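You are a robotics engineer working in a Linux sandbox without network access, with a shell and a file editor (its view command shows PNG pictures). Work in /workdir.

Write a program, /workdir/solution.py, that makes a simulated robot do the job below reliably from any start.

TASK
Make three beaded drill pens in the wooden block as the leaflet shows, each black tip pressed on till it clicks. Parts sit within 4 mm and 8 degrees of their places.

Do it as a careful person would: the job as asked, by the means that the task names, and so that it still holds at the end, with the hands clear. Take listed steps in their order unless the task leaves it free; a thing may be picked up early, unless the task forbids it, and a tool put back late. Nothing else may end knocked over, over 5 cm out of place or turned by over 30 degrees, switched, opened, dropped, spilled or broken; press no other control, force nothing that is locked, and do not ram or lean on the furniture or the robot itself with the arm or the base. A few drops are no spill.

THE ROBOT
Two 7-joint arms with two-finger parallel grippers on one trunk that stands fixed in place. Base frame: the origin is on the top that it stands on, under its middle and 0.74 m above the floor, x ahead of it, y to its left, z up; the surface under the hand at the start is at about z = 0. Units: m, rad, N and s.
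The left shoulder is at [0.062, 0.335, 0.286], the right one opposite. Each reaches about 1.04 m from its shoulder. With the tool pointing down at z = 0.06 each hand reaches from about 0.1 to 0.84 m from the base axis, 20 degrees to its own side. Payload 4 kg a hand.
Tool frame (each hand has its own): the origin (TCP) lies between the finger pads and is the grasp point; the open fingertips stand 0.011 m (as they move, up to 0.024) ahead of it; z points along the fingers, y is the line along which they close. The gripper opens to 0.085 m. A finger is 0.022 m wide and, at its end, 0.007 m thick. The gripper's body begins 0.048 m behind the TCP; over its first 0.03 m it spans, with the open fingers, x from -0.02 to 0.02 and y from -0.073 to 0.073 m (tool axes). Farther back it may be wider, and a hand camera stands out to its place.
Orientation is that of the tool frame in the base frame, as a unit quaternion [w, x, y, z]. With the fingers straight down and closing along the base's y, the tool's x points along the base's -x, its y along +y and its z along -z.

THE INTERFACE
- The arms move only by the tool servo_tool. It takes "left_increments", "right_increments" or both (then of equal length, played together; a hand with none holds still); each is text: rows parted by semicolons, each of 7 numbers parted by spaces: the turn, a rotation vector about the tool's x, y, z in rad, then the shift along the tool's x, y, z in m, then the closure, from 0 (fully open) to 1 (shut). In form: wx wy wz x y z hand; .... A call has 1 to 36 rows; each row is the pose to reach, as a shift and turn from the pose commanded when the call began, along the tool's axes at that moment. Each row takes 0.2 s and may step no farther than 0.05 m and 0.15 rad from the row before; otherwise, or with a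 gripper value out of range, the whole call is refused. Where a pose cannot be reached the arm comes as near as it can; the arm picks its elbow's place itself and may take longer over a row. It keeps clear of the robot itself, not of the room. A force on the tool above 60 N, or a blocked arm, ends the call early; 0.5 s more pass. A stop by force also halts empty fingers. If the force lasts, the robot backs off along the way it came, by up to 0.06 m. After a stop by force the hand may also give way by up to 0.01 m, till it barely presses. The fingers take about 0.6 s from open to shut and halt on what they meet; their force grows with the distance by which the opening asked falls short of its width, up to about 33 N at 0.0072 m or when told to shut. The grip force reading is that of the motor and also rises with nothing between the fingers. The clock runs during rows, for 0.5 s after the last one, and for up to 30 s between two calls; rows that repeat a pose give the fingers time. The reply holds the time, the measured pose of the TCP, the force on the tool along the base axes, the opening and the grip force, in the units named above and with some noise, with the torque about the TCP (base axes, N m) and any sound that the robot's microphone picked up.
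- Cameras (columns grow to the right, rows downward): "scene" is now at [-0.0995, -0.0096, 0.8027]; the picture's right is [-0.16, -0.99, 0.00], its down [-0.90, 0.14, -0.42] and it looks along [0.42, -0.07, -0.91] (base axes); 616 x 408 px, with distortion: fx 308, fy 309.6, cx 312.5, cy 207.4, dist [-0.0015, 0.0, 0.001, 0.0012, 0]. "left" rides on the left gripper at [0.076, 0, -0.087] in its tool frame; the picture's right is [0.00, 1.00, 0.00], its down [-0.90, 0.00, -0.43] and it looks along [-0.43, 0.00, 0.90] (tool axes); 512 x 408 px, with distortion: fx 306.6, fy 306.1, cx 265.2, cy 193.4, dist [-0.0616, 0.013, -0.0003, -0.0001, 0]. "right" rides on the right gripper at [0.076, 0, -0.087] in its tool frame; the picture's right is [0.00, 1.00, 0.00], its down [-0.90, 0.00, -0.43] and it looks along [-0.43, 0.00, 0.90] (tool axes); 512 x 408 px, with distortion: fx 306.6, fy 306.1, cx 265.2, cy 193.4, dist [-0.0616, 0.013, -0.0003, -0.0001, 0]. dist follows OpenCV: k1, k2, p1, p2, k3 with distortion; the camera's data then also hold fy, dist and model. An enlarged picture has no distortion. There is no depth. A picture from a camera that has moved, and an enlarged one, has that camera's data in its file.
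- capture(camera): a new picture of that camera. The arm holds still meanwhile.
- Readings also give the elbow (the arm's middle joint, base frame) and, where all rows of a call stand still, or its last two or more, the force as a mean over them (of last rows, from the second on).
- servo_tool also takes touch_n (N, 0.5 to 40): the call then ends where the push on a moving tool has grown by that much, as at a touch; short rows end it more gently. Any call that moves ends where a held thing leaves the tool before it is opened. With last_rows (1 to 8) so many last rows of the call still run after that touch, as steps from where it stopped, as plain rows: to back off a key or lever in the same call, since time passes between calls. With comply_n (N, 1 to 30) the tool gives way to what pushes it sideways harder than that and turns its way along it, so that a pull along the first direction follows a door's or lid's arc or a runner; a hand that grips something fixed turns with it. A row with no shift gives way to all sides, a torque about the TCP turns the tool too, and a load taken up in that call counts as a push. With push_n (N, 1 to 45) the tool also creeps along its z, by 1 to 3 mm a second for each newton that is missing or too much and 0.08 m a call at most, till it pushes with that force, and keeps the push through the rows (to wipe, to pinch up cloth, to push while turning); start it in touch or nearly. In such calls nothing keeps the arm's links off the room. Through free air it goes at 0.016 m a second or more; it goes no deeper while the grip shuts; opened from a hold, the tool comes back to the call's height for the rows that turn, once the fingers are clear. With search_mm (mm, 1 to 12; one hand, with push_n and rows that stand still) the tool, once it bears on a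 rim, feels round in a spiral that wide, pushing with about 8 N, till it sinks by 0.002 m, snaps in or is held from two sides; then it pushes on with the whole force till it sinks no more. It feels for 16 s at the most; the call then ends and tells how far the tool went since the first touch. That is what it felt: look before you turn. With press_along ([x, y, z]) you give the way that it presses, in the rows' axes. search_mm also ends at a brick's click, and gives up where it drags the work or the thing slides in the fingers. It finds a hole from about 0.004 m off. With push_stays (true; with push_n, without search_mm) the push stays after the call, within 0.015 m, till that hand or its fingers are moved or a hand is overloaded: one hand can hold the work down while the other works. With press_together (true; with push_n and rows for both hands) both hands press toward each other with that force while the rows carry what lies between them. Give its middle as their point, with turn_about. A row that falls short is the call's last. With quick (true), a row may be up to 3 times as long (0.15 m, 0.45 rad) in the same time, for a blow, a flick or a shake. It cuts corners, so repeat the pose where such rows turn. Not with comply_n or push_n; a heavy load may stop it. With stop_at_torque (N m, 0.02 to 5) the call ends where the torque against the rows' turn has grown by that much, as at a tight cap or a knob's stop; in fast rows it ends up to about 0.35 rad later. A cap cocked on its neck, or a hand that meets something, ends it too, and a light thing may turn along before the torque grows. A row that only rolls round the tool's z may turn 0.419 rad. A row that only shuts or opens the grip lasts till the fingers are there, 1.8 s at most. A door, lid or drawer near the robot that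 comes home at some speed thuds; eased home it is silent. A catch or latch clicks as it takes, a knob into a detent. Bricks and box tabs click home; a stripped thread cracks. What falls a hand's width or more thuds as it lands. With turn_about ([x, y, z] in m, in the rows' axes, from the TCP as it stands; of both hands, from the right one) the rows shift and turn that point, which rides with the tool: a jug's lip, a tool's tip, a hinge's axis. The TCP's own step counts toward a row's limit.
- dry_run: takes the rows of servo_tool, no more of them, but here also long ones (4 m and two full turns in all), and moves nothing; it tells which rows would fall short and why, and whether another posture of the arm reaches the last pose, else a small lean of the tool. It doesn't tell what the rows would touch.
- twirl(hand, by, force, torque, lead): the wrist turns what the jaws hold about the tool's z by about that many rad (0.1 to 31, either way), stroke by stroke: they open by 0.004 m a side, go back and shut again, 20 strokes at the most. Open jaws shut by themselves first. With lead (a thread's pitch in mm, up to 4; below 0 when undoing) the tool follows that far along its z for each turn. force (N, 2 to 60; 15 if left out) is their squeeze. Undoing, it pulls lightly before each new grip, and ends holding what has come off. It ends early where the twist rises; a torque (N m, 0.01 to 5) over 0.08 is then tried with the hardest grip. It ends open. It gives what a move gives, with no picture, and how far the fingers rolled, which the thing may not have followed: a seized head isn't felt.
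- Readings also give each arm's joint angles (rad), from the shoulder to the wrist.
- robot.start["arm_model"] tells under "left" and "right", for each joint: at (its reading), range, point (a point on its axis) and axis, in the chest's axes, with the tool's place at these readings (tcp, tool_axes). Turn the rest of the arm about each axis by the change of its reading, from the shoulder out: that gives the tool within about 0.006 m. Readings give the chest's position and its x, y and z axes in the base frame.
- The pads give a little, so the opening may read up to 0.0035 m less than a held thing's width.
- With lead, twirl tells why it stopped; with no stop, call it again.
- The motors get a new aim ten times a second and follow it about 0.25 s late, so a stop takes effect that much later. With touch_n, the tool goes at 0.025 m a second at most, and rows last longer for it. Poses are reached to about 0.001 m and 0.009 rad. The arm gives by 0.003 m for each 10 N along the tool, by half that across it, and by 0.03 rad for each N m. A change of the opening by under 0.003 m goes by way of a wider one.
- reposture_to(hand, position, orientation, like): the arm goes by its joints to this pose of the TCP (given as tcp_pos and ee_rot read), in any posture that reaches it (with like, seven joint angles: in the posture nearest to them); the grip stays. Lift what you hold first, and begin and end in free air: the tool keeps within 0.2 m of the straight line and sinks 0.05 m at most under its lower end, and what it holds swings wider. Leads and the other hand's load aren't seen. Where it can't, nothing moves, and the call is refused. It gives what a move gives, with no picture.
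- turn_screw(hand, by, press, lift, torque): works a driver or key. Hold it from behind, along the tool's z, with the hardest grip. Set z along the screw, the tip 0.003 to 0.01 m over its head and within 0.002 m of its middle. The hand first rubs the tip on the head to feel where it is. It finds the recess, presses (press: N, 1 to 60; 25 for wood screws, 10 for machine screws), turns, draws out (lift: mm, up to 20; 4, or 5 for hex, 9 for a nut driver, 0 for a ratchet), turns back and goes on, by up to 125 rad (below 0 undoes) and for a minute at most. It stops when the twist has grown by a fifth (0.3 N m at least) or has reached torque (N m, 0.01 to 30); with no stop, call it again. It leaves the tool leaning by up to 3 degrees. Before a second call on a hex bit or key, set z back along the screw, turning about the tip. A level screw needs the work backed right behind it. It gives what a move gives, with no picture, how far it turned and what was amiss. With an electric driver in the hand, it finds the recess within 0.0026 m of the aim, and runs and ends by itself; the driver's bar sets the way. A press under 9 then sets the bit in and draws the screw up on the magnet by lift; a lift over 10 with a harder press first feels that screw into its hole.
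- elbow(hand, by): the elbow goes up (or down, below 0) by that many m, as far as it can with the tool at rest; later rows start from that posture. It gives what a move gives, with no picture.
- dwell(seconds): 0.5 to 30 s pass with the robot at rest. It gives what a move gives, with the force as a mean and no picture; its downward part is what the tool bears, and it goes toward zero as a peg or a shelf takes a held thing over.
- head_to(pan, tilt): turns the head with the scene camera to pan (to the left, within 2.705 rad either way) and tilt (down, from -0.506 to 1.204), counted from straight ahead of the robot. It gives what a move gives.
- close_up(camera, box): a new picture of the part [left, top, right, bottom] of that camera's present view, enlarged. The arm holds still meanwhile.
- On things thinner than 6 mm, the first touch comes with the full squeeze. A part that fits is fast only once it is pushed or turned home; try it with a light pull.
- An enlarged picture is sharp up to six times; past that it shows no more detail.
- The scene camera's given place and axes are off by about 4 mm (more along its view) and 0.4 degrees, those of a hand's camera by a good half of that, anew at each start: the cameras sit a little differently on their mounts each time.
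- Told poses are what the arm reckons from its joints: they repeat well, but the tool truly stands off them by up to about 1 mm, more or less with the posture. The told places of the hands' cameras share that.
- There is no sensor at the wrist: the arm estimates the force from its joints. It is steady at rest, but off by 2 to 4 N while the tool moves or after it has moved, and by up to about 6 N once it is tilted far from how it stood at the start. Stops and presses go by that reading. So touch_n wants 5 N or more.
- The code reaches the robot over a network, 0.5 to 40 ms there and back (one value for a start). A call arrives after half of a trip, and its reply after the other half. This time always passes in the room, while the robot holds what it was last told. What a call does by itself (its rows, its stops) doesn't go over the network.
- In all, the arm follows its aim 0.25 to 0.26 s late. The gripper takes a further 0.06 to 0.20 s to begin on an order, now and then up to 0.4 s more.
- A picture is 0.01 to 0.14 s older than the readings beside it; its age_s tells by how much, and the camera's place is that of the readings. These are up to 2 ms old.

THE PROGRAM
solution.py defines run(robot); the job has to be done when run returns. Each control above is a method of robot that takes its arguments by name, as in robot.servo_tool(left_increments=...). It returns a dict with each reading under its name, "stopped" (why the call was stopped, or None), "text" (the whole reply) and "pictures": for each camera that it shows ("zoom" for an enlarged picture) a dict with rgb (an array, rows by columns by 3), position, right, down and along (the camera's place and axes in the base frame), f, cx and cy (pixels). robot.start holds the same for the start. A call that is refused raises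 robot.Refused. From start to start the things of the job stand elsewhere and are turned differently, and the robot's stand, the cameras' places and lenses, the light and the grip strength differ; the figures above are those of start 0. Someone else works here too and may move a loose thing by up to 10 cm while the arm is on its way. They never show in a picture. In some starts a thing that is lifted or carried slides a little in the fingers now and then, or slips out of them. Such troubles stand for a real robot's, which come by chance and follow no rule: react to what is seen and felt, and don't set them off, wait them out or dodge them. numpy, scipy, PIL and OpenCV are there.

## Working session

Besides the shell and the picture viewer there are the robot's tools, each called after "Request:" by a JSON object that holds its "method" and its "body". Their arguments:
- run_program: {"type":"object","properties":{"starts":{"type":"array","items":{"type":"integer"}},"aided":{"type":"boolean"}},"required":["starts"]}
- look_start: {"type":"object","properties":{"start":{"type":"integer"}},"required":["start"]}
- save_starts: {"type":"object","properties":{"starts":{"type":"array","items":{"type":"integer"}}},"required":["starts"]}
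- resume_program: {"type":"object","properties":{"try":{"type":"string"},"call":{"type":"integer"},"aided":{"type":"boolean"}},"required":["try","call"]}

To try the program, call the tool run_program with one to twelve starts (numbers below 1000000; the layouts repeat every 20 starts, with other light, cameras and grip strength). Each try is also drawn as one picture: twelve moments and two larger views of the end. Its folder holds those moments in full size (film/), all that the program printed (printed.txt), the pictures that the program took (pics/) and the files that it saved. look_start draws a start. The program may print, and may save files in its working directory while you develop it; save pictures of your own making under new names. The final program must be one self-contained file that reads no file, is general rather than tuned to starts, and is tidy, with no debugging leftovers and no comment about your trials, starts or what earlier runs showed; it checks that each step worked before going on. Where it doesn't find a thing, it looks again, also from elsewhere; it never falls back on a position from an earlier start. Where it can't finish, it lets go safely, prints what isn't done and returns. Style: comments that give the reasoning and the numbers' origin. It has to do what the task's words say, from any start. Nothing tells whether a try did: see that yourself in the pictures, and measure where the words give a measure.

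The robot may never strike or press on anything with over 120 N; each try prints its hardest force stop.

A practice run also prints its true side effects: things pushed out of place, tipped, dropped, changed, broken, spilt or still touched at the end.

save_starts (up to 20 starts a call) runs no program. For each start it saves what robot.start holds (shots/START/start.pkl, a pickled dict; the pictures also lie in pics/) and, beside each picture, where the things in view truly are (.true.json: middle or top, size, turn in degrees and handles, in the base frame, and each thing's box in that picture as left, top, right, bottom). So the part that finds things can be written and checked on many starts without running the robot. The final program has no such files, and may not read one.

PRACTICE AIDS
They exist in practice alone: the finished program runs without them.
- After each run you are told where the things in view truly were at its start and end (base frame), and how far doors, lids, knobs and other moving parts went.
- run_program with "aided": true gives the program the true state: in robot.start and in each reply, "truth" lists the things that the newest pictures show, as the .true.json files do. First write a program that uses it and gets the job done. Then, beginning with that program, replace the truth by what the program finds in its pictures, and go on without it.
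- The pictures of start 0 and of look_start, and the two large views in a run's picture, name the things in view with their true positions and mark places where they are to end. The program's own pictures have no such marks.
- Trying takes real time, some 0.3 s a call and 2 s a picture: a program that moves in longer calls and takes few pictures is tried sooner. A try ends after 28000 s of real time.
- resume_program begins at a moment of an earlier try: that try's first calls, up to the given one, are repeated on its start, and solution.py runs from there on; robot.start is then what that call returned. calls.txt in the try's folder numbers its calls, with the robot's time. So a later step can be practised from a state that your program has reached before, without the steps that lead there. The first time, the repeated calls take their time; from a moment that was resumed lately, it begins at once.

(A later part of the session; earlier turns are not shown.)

```bash
cd /workdir && ls -la . dev && wc -l dev/p*.py
```

```text
.:
total 76
drwxr-xr-x  8 agent agent  4096 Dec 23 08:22 .
drwxr-xr-x 22 root  root   4096 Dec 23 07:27 ..
drwxr-xr-x  2 agent agent  4096 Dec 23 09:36 __pycache__
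drwxr-xr-x  2 agent agent  4096 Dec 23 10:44 dev
drwxr-xr-x  2 agent agent  4096 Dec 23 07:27 pics
drwxr-xr-x 23 agent agent  4096 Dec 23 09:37 runs
drwxr-xr-x 22 agent agent  4096 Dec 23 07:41 shots
-rw-r--r--  1 agent agent 37448 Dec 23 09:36 solution.py
drwxr-xr-x  3 agent agent  4096 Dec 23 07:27 start0

dev:
total 160
drwxr-xr-x 2 agent agent  4096 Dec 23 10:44 .
drwxr-xr-x 8 agent agent  4096 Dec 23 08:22 ..
-rwxr-xr-x 1 agent agent    83 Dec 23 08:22 b.sh
-rw-r--r-- 1 agent agent  1163 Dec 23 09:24 ba.pkl
-rw-r--r-- 1 agent agent  3785 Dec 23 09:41 cal.pkl
-rw-r--r-- 1 agent agent   995 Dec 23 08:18 dl.py
-rw-r--r-- 1 agent agent  1512 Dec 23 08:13 e1.py
-rw-r--r-- 1 agent agent  1527 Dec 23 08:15 e2.py
-rw-r--r-- 1 agent agent  2604 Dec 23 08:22 e3.py
-rw-r--r-- 1 agent agent  4623 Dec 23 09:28 e4.py
-rw-r--r-- 1 agent agent  1791 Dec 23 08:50 e5.py
-rw-r--r-- 1 agent agent  3458 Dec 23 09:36 e6.py
-rw-r--r-- 1 agent agent  1321 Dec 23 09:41 lg.py
-rw-r--r-- 1 agent agent  1129 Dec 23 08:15 mont.py
-rw-r--r-- 1 agent agent  1507 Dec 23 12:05 off.py
-rw-r--r-- 1 agent agent   255 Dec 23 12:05 p0_head.py
-rw-r--r-- 1 agent agent  2679 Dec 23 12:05 p1_geom.py
-rw-r--r-- 1 agent agent  8779 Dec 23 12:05 p2_arm.py
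-rw-r--r-- 1 agent agent 11931 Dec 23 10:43 p3_view.py
-rw-r--r-- 1 agent agent  9242 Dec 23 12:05 p4_kit.py
-rw-r--r-- 1 agent agent  1867 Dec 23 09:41 p4b_fingers.py
-rw-r--r-- 1 agent agent  7709 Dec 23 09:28 p5_motion.py
-rw-r--r-- 1 agent agent 12640 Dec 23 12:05 p6_plan.py
-rw-r--r-- 1 agent agent 12349 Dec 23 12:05 p7_find.py
-rw-r--r-- 1 agent agent  4758 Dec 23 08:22 xlib.py
   10 dev/p0_head.py
   71 dev/p1_geom.py
  172 dev/p2_arm.py
  215 dev/p3_view.py
  192 dev/p4_kit.py
   33 dev/p4b_fingers.py
  154 dev/p5_motion.py
  231 dev/p6_plan.py
  204 dev/p7_find.py
 1282 total
```

```bash
cd /workdir && cat dev/p0_head.py dev/p1_geom.py dev/p2_arm.py dev/p3_view.py
```

```text
"""Make three beaded drill pens in the wooden block."""

import copy
from collections import Counter
from dataclasses import dataclass, field

import cv2
import numpy as np
from scipy.spatial import ConvexHull
from scipy.spatial.transform import Rotation


# ------------------------------------------------------------------------------------------------
# Geometry. A pose is a 4 x 4 matrix; most helpers also take stacks of them.
# ------------------------------------------------------------------------------------------------

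X, Y, Z = np.eye(3)


def unit(v):
    v = np.asarray(v, float)
    return v / np.maximum(np.linalg.norm(v, axis=-1, keepdims=True), 1e-12)


def wrap(angle, period=2 * np.pi):
    return (angle + period / 2) % period - period / 2


def grid(*ranges):
    return [values.ravel() for values in np.meshgrid(*(np.arange(*limits) for limits in ranges))]


def turn(axis, angle):
    """Rotation matrix about an axis; a stack of them for an array of angles."""
    angle = np.asarray(angle, float)
    vectors = (angle[..., None] * unit(axis)).reshape(-1, 3)
    return Rotation.from_rotvec(vectors).as_matrix().reshape(angle.shape + (3, 3))


def pose(position=(0, 0, 0), rotation=np.eye(3)):
    position, rotation = np.asarray(position, float), np.asarray(rotation, float)
    result = np.zeros(np.broadcast_shapes(position.shape[:-1], rotation.shape[:-2]) + (4, 4))
    result[..., :3, :3], result[..., :3, 3], result[..., 3, 3] = rotation, position, 1
    return result


def apply(frame, points):
    return np.asarray(points) @ np.swapaxes(frame[..., :3, :3], -1, -2) + frame[..., None, :3, 3]


def shifted(frame, by):
    return pose(frame[..., :3, 3] + by, frame[..., :3, :3])


def frame_along(axis, hint=X):
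    """A rotation whose z is the given axis and whose x is as near to the hint as it can be."""
    z = unit(axis)
    y = np.cross(z, hint)
    y = unit(y if np.linalg.norm(y) > 1e-3 else np.cross(z, [0.3, 0.8, 0.5]))
    return np.column_stack([np.cross(y, z), y, z])


def tool_rotation(bearing, tilt=0.0):
    """Fingers down, the camera on the side of this compass bearing; a tilt lifts the camera."""
    return turn(Z, bearing) @ np.diag([1.0, -1.0, -1.0]) @ turn(Y, tilt)


def gap(a, b):
    """Distance and angle between two poses."""
    cosine = (np.einsum("...ij,...ij", a[..., :3, :3], b[..., :3, :3]) - 1) / 2
    return np.linalg.norm(a[..., :3, 3] - b[..., :3, 3], axis=-1), np.arccos(np.clip(cosine, -1, 1))


def straight(a, b, step, angle_step=0.1):
    """Evenly spaced poses after a, up to and including b."""
    distance, angle = gap(a, b)
    count = int(max(distance / step, angle / angle_step)) + 1
    share = np.arange(1, count + 1)[:, None] / count
    change = Rotation.from_matrix(b[:3, :3] @ a[:3, :3].T).as_rotvec()
    return pose(a[:3, 3] + share * (b[:3, 3] - a[:3, 3]),
                Rotation.from_rotvec(share * change).as_matrix() @ a[:3, :3])


# ------------------------------------------------------------------------------------------------
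# The robot's body. The lengths and signs are those of robot.start["arm_model"] with all joints at
# zero; its sideways offsets of under 7 mm are left out, since this model only judges reach and
# clearance. The hand's outline was measured in pictures that the other hand took of it.
# ------------------------------------------------------------------------------------------------

HANDS = ("left", "right")
SHOULDER = {"left": np.array([0.06, 0.33, 0.2857]), "right": np.array([0.06, -0.33, 0.2857])}
JOINT_SIGN = {"left": np.array([-1, 1, 1, 1, 1, 1, 1]), "right": np.array([1, 1, -1, 1, -1, 1, -1])}
UPPER_ARM, FOREARM, WRIST_TO_TCP = 0.4208, 0.3143, 0.3095
JOINT_LIMIT = np.array([3.054, 2.199, 3.054, 2.530, 3.054, 2.042, 3.054])
JOINT_SPARE = np.array([0.35, 0.15, 0.35, 0.06, 0.35, 0.12, 0.40])
HALF_TURN = np.diag([-1.0, -1.0, 1.0])
FULL_OPENING = 0.085
CAMERA_AT, CAMERA_LOOKS = np.array([0.076, 0, -0.087]), unit([-0.43, 0, 0.903])


def other(hand):
    return HANDS[1 - HANDS.index(hand)]


def forward(hand, joints):
    """Elbow, wrist and tool pose for joint readings."""
    a = np.moveaxis(np.asarray(joints) * JOINT_SIGN[hand], -1, 0)
    upper = turn(Z, a[0]) @ turn(Y, a[1])
    fore = upper @ turn(Z, a[2]) @ turn(Y, a[3])
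    tool = fore @ turn(Z, a[4]) @ turn(Y, a[5]) @ turn(Z, a[6]) @ HALF_TURN
    elbow = SHOULDER[hand] + UPPER_ARM * upper[..., 2]
    wrist = elbow + FOREARM * fore[..., 2]
    return elbow, wrist, pose(wrist + WRIST_TO_TCP * tool[..., 2], tool)


def inverse(hand, tool):
    """Joint readings with the elbow straight above the line from shoulder to wrist, and how far
    (rad) they stay inside their working range; that is negative for a pose out of reach."""
    reach = tool[..., :3, 3] - WRIST_TO_TCP * tool[..., :3, 2] - SHOULDER[hand]
    span = np.linalg.norm(reach, axis=-1)
    bend = np.arccos(np.clip((span**2 - UPPER_ARM**2 - FOREARM**2) / (2 * UPPER_ARM * FOREARM), -1, 1))
    swing = np.arctan2(reach[..., 1], reach[..., 0])
    lean = np.arccos(reach[..., 2] / span) - np.arctan2(FOREARM * np.sin(bend),
                                                        UPPER_ARM + FOREARM * np.cos(bend))
    rest = np.swapaxes(turn(Z, swing) @ turn(Y, lean + bend), -1, -2) @ tool[..., :3, :3] @ HALF_TURN
    joints = np.stack([swing, lean, 0 * swing, bend, np.arctan2(rest[..., 1, 2], rest[..., 0, 2]),
                       np.arccos(np.clip(rest[..., 2, 2], -1, 1)),
                       np.arctan2(rest[..., 2, 1], -rest[..., 2, 0])], -1) * JOINT_SIGN[hand]
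    spare = np.min(JOINT_LIMIT - JOINT_SPARE - np.abs(joints), axis=-1)
    # A stretched elbow or a straight wrist is a singular posture, where joints would have to race.
    return joints, np.minimum(spare, np.minimum(joints[..., 3] - 0.35, joints[..., 5] - 0.35))


def fingertips(opening):
    """How far the fingertips stand ahead of the TCP: they swing on links 57 mm long."""
    return -0.0328 + np.sqrt(0.0572**2 - (np.asarray(opening) / 2 - 0.0056) ** 2)


def hand_spheres(opening):
    """The hand as rows of x, y, z, radius and the berth that each piece is to be given."""
    tip, face = fingertips(opening), opening / 2
    knuckle = np.array([face + 0.020, tip - 0.049])
    spheres = []
    for side in (1, -1):
        for back in (0.0035, 0.008):
            spheres += [(x, side * (face + 0.0035), tip - back, 0.0037, 0.001)
                        for x in (-0.0078, -0.0026, 0.0026, 0.0078)]
        for back in (0.013, 0.021, 0.029, 0.037):
            spheres += [(x, side * (face + 0.0066), tip - back, 0.007, 0.002) for x in (-0.005, 0.005)]
        for share in (0, 0.33, 0.67, 1):
            y, z = knuckle + share * (np.array([0.057, -0.075]) - knuckle)
            spheres += [(x, side * y, z, 0.014, 0.004) for x in (-0.007, 0.007)]
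        for y, z in ((face + 0.010, tip - 0.048), (face / 2 + 0.015, -0.045), (0.022, -0.060), (0.006, -0.058)):
            spheres += [(x, side * y, z, 0.010, 0.002) for x in (-0.010, 0.010)]
        spheres += [(0, side * 0.022, -0.080, 0.025, 0.004), (0.068, side * 0.030, -0.158, 0.025, 0.006)]
    spheres += [(0, 0, z, 0.041, 0.006) for z in (-0.100, -0.130, -0.160, -0.200, -0.240, -0.275)]
    spheres += [(0.085, 0, -0.099, 0.023, 0.006), (0.055, 0, -0.120, 0.014, 0.006),
                (0.066, 0, -0.158, 0.025, 0.006), (-0.036, 0, -0.101, 0.026, 0.004), (0, 0, -0.058, 0.010, 0.002)]
    return np.array(spheres)


def arm_spheres(hand, elbow, wrist):
    """Upper arm and forearm in the same form, in the base frame."""
    share = np.linspace(0, 1, 6)[:, None]
    elbow, wrist = elbow[..., None, :], wrist[..., None, :]
    centres = np.concatenate([SHOULDER[hand] + share[2:] * (elbow - SHOULDER[hand]),
                              elbow + share[1:] * (wrist - elbow)], axis=-2)
    return np.concatenate([centres, np.broadcast_to([0.055, 0.010], centres.shape[:-1] + (2,))], -1)


def placed(spheres, frames):
    centres = apply(frames, spheres[:, :3])
    return np.concatenate([centres, np.broadcast_to(spheres[:, 3:], centres.shape[:-1] + (2,))], -1)


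@dataclass
class Solid:
    """An obstacle: a box with these half sizes, or the upright cylinder that fits in it."""
    frame: np.ndarray
    half: np.ndarray
    is_round: bool = False

    def distance(self, points):
        local = np.abs((points - self.frame[:3, 3]) @ self.frame[:3, :3])
        if self.is_round:
            outside = np.stack([np.hypot(local[..., 0], local[..., 1]), local[..., 2]], -1) - self.half[1:]
        else:
            outside = local - self.half
        return np.linalg.norm(np.maximum(outside, 0), axis=-1)


def box(frame, low, high):
    low, high = np.asarray(low, float), np.asarray(high, float)
    return Solid(frame @ pose((low + high) / 2), (high - low) / 2)


def cylinder(start, end, radius):
    start, end = np.asarray(start, float), np.asarray(end, float)
    half = np.array([radius, radius, np.linalg.norm(end - start) / 2])
    return Solid(pose((start + end) / 2, frame_along(end - start)), half, True)


def arm_solids(hand, joints):
    """A resting arm as an obstacle; its shoulder is wider than the column that carries it."""
    elbow, wrist, tool = forward(hand, joints)
    upper, fore = unit(elbow - SHOULDER[hand]), unit(wrist - elbow)
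    return [cylinder(SHOULDER[hand] - 0.05 * upper, elbow + 0.05 * upper, 0.062),
            cylinder(elbow - 0.05 * fore, wrist + 0.05 * fore, 0.058),
            box(tool, [-0.06, -0.08, -0.36], [0.11, 0.08, 0.025])]


# The columns under the shoulders, and the head's pole with its foot and bracket.
TRUNK = [cylinder(top * [1, 1, 0], top + 0.045 * Z, 0.048) for top in SHOULDER.values()] + [
    cylinder([0, 0, 0], [0, 0, 0.045], 0.051),
    box(np.eye(4), [-0.10, -0.03, 0.04], [0.074, 0.03, 0.11]),
    cylinder([0, 0, 0.1], [-0.12, 0, 0.75], 0.03),
    box(np.eye(4), [-0.20, -0.08, 0.72], [-0.04, 0.08, 0.9])]


def clearance(spheres, solids, enough=0.03):
    """For each set of spheres, the least room that is left beyond their berths."""
    centres, reach = spheres[..., :3], spheres[..., 3] + spheres[..., 4]
    room = np.full(spheres.shape[:-2], enough)
    if room.size:
        low, high = centres.reshape(-1, 3).min(0), centres.reshape(-1, 3).max(0)
        within = np.linalg.norm(high - low) / 2 + reach.max() + enough
        for solid in solids:
            if solid.distance((low + high) / 2) < within:
                room = np.minimum(room, np.min(solid.distance(centres) - reach, axis=-1))
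    return room


def hidden(eye, points, solids):
    """Whether one of the solids stands between the eye and each of the points."""
    sight = (eye - points)[..., None, :]
    along = np.geomspace(0.004, 0.8 * np.linalg.norm(sight, axis=-1).min(), 60)
    line = points[..., None, :] + unit(sight) * along[:, None]
    return np.any([solid.distance(line).min(-1) < 0.002 for solid in solids], axis=0)


def follow(hand, joints, path):
    """The joint readings along a path of tool poses. The arm picks its elbow's place by turning its
    joints as little as it can, so the pseudo-inverse foretells it."""
    nudges, course = np.vstack([np.zeros(7), 1e-5 * np.eye(7)]), []
    for target in path:
        for _ in range(2):
            poses = np.concatenate([forward(hand, joints + nudges)[2], target[None]])
            turns = Rotation.from_matrix(poses[1:, :3, :3] @ poses[0, :3, :3].T).as_rotvec()
            steps = np.hstack([poses[1:, :3, 3] - poses[0, :3, 3], turns])
            jacobian = steps[:7].T / 1e-5
            joints = joints + jacobian.T @ np.linalg.solve(jacobian @ jacobian.T + 1e-5 * np.eye(6), steps[7])
        course.append(joints)
    return np.array(course)


# ------------------------------------------------------------------------------------------------
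# Pictures, and fitting a thing's known edges to them
# ------------------------------------------------------------------------------------------------

DIRECTIONS = 8      # edges are sorted by their direction into so many maps


class View:
    """A picture with its camera. The correction moves the told camera pose to the true one."""

    def __init__(self, picture, correction=np.eye(4)):
        self.rgb = picture["rgb"]
        axes = np.column_stack([picture["right"], picture["down"], picture["along"]])
        self.told = pose(picture["position"], Rotation.from_matrix(axes).as_matrix())
        self.frame = self.told @ correction
        self.focal = np.array([picture["f"], picture.get("fy", picture["f"])])
        self.centre = np.array([picture["cx"], picture["cy"]])
        self.distortion = np.array(picture.get("dist", np.zeros(5)), float)
        self.size = np.array(self.rgb.shape[1::-1])
        # In logarithms, light and colour cast become offsets; the 12 keeps the grain in the dark down.
        self.tones = np.log(self.rgb.astype(np.float32) + 12)
        self.thin_edges, self.edge_maps = None, {}

    @property
    def position(self):
        return self.frame[:3, 3]

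    def depth(self, points):
        return (np.asarray(points) - self.position) @ self.frame[:3, 2]

    def scale(self, point):
        """Pixels per metre at this point."""
        return self.focal[0] / max(self.depth(point), 1e-3)

    def project(self, points):
        local = (np.asarray(points) - self.position) @ self.frame[:3, :3]
        flat = local[..., :2] / np.maximum(local[..., 2:], 1e-3)
        if self.distortion.any():
            k1, k2, p1, p2, k3 = self.distortion
            x, y = flat[..., 0], flat[..., 1]
            r2 = np.minimum(x * x + y * y, 3.0)
            radial = 1 + r2 * (k1 + r2 * (k2 + r2 * k3))
            flat = np.stack([x * radial + 2 * p1 * x * y + p2 * (r2 + 2 * x * x),
                             y * radial + p1 * (r2 + 2 * y * y) + 2 * p2 * x * y], -1)
        return flat * self.focal + self.centre

    def ray(self, pixel):
        flat = (np.asarray(pixel, float) - self.centre) / self.focal
        if self.distortion.any():
            flat = cv2.undistortPoints(flat.reshape(-1, 1, 2), np.eye(3), self.distortion).reshape(flat.shape)
        return unit(np.concatenate([flat, np.ones_like(flat[..., :1])], -1) @ self.frame[:3, :3].T)

    def level_with(self, point, height):
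        """Where the line of sight through the point passes this height."""
        sight = point - self.position
        return self.position + sight * (height - self.position[2]) / sight[2]

    def inside(self, pixels, border=0):
        return np.all((pixels >= border) & (pixels <= self.size - 1 - border), axis=-1)

    def tones_at(self, points):
        """The tones at a two-dimensional array of points."""
        pixels = self.project(points).astype(np.float32)
        return cv2.remap(self.tones, pixels, None, cv2.INTER_LINEAR, borderMode=cv2.BORDER_REPLICATE)

    def find_edges(self):
        """Edges one pixel wide, with their direction and a strength from 0 to 1. A change of hue counts
        for more than one of brightness, which every shadow has."""
        smooth = cv2.GaussianBlur(self.tones, (0, 0), 1.1)
        grey = smooth.mean(-1, keepdims=True)
        channels = np.concatenate([grey, 1.6 * (smooth - grey)], -1)
        dx, dy = (cv2.Sobel(channels, -1, *order, scale=1 / 8) for order in ((1, 0), (0, 1)))
        xx, yy, xy = (dx * dx).sum(-1), (dy * dy).sum(-1), (dx * dy).sum(-1)
        angle = np.arctan2(2 * xy, xx - yy) / 2
        steep = np.sqrt((xx + yy + np.hypot(xx - yy, 2 * xy)) / 2)
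        grid = np.stack(np.meshgrid(*map(np.arange, self.size)), -1).astype(np.float32)
        step = np.stack([np.cos(angle), np.sin(angle)], -1)
        ridge = np.all([steep >= cv2.remap(steep, grid + side * step, None, cv2.INTER_LINEAR)
                        for side in (1, -1)], axis=0)
        above_grain = np.maximum(steep - 2 * np.median(steep), 0) * ridge
        rows, columns = np.nonzero(above_grain)
        strength = above_grain[rows, columns]
        return rows, columns, angle[rows, columns], strength / (strength + 0.015)

    def edges(self, blur):
        """How near each pixel is to an edge of each direction, to within about blur pixels; with the
        factor by which these maps are smaller than the picture."""
        level = max(int(round(np.log2(blur))), 0)
        if level not in self.edge_maps:
            self.thin_edges = self.thin_edges or self.find_edges()
            rows, columns, angle, strength = self.thin_edges
            shrink = 2 ** max(level - 1, 0)
            sigma = 2**level / shrink
            maps = np.zeros((DIRECTIONS, *(self.size[::-1] // shrink + 2)), np.float32)
            cells = tuple(np.rint(index / shrink).astype(int) for index in (rows, columns))
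            for k, layer in enumerate(maps):
                np.add.at(layer, cells, strength * np.cos(angle - k * np.pi / DIRECTIONS) ** 8)
                layer[:] = cv2.GaussianBlur(layer, (0, 0), sigma) * np.sqrt(2 * np.pi) * sigma / shrink
            self.edge_maps[level] = np.minimum(maps, 0.9), shrink
        return self.edge_maps[level]


class Model:
    """Convex bodies, and flat marks given as (outline, normal), as points along all their edges."""

    def __init__(self, bodies=(), marks=(), spacing=0.001):
        self.planes, edges = [], []
        for corners in bodies:
            hull = ConvexHull(corners)
            self.planes.append(np.unique(hull.equations.round(7), axis=0))
            for face, corner in zip(*np.nonzero(hull.neighbors > np.arange(len(hull.neighbors))[:, None])):
                normals = hull.equations[[face, hull.neighbors[face, corner]], :3]
                if normals[0] @ normals[1] < 0.9999:
                    edges.append((*corners[np.delete(hull.simplices[face], corner)], *normals))
        for outline, normal in marks:
            edges += [(a, b, normal, normal) for a, b in zip(outline, outline[1:])]
        start, end, first, second = np.swapaxes(np.array(edges), 0, 1)
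        counts = np.ceil(np.linalg.norm(end - start, axis=-1) / spacing).astype(int)
        edge = np.repeat(np.arange(len(edges)), counts)
        self.steps = ((end - start) / counts[:, None])[edge]
        self.points = start[edge] + self.steps * np.concatenate([np.arange(n) + 0.5 for n in counts])[:, None]
        self.normals = np.array([first[edge], second[edge]])
        # Inside the outline, an edge shows only if it is a mark or a crease of over 25 degrees.
        bend = (first * second).sum(-1)[edge]
        self.inner_weight = np.where(bend > 0.9999, 1.0, np.where(bend < 0.9, 0.4, 0))
        # A mark may lie at the bottom of a countersink, which the convex bodies don't have.
        self.surface = self.points + 0.002 * (bend > 0.9999)[:, None] * self.normals[0]

    def hides(self, frame, eye, points):
        """Which of the points lie behind these bodies. They count as a little smaller than they are,
        so as not to hide their own surface."""
        local = apply(np.linalg.inv(frame), np.vstack([eye, points]))
        hidden = np.zeros(len(points), bool)
        for planes in self.planes:
            slope = (local[1:] - local[0]) @ planes[:, :3].T
            meets = -(planes[:, :3] @ local[0] + planes[:, 3] + 0.0002) / np.where(slope == 0, 1e-12, slope)
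            enters = np.where(slope < 0, meets, 0).max(-1)
            hidden |= enters < np.where(slope >= 0, meets, 1).min(-1).clip(max=1)
        return hidden

    def seen(self, frame, view, cover):
        """The edge points in view: their places, their directions in the picture and their weights."""
        facing = ((apply(np.linalg.inv(frame), [view.position]) - self.points) * self.normals).sum(-1) > 0
        weights = np.where(facing[0] != facing[1], 1.0, facing[0] * self.inner_weight)
        keep = np.flatnonzero(weights)
        points, steps = apply(frame, self.points[keep]), self.steps[keep] @ frame[:3, :3].T
        pixels = view.project(points)
        along = view.project(points + steps) - pixels
        shown = view.inside(pixels, 2)
        shown[shown] = ~self.hides(frame, view.position, apply(frame, self.surface[keep[shown]]))
        for model, place in cover:
            shown[shown] = ~model.hides(place, view.position, points[shown])
        across = np.arctan2(along[:, 1], along[:, 0]) + np.pi / 2
        directions = np.rint(across / np.pi * DIRECTIONS).astype(int) % DIRECTIONS
        return points[shown], directions[shown], (weights[keep] * np.linalg.norm(along, axis=-1))[shown]


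class Fit:
    """The search for a model's pose near a guess. It may shift along and turn about the given axes by
    about the six spreads. Each stage draws poses at random, keeps the tenth that lies best on the
    picture's edges, and draws again round those; later stages use sharper edges."""

    def __init__(self, model, guess, spread, axes=np.eye(3)):
        self.model, self.guess, self.spread, self.axes = model, guess, np.asarray(spread, float), axes
        self.mean, self.scatter, self.score = np.zeros(6), np.eye(6), 0.0
        self.random = np.random.default_rng(0)

    def pose_at(self, offset):
        shift, twist = (offset * self.spread).reshape(2, 3) @ self.axes.T
        return pose(self.guess[:3, 3] + shift, Rotation.from_rotvec(twist).as_matrix() @ self.guess[:3, :3])

    @property
    def frame(self):
        return self.pose_at(self.mean)

    def scorer(self, view, cover, blur, most_points):
        """A function that scores many offsets at once, taking the edges to move in step with them."""
        frame = self.frame
        points, directions, weights = self.model.seen(frame, view, cover)
        if len(points) < 8:
            return lambda offsets: np.zeros(len(offsets))
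        pick = slice(None, None, len(points) // most_points + 1)
        points, directions, weights = points[pick], directions[pick], weights[pick] / weights[pick].sum()
        maps, shrink = view.edges(blur * view.scale(points.mean(0)))
        nudged = np.array([self.pose_at(self.mean + nudge) for nudge in 0.01 * np.eye(6)]) @ np.linalg.inv(frame)
        pixels, mean = view.project(points) / shrink, self.mean
        slopes = ((view.project(apply(nudged, points)) / shrink - pixels) / 0.01).reshape(6, -1)

        def score(offsets):
            moved = pixels + ((offsets - mean) @ slopes).reshape(len(offsets), -1, 2)
            cells = np.rint(moved).astype(int).clip(0, np.array(maps.shape[:0:-1]) - 1)
            return maps[directions, cells[..., 1], cells[..., 0]] @ weights
        return score

    def refine(self, views, blurs, cover=(), draws=400):
        for blur in blurs:
            scorers = [self.scorer(view, cover, blur, draws // 2) for view in views]
            for _ in range(3):
                offsets = self.mean + self.random.standard_normal((draws, 6)) @ np.linalg.cholesky(self.scatter).T
                scores = np.mean([score(offsets) for score in scorers], axis=0) - 0.004 * (offsets**2).sum(-1)
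                best = offsets[np.argsort(scores)[-draws // 10:]] - self.mean
                self.mean = self.mean + best.mean(0)
                self.scatter = 0.15 * self.scatter + 0.85 * best.T @ best / len(best)
        self.score = np.mean([self.scorer(view, cover, blurs[-1], 1000)(self.mean[None])[0] for view in views])
        return self


def best_fit(fits, views, blurs, cover=(), draws=300):
    """Refine rival guesses side by side, and drop the worse half of them after each stage."""
    for blur in blurs:
        fits = sorted((fit.refine(views, [blur], cover, draws) for fit in fits), key=lambda fit: -fit.score)
        fits = fits[:max(len(fits) // 2, 3)]
    return fits[0]
```

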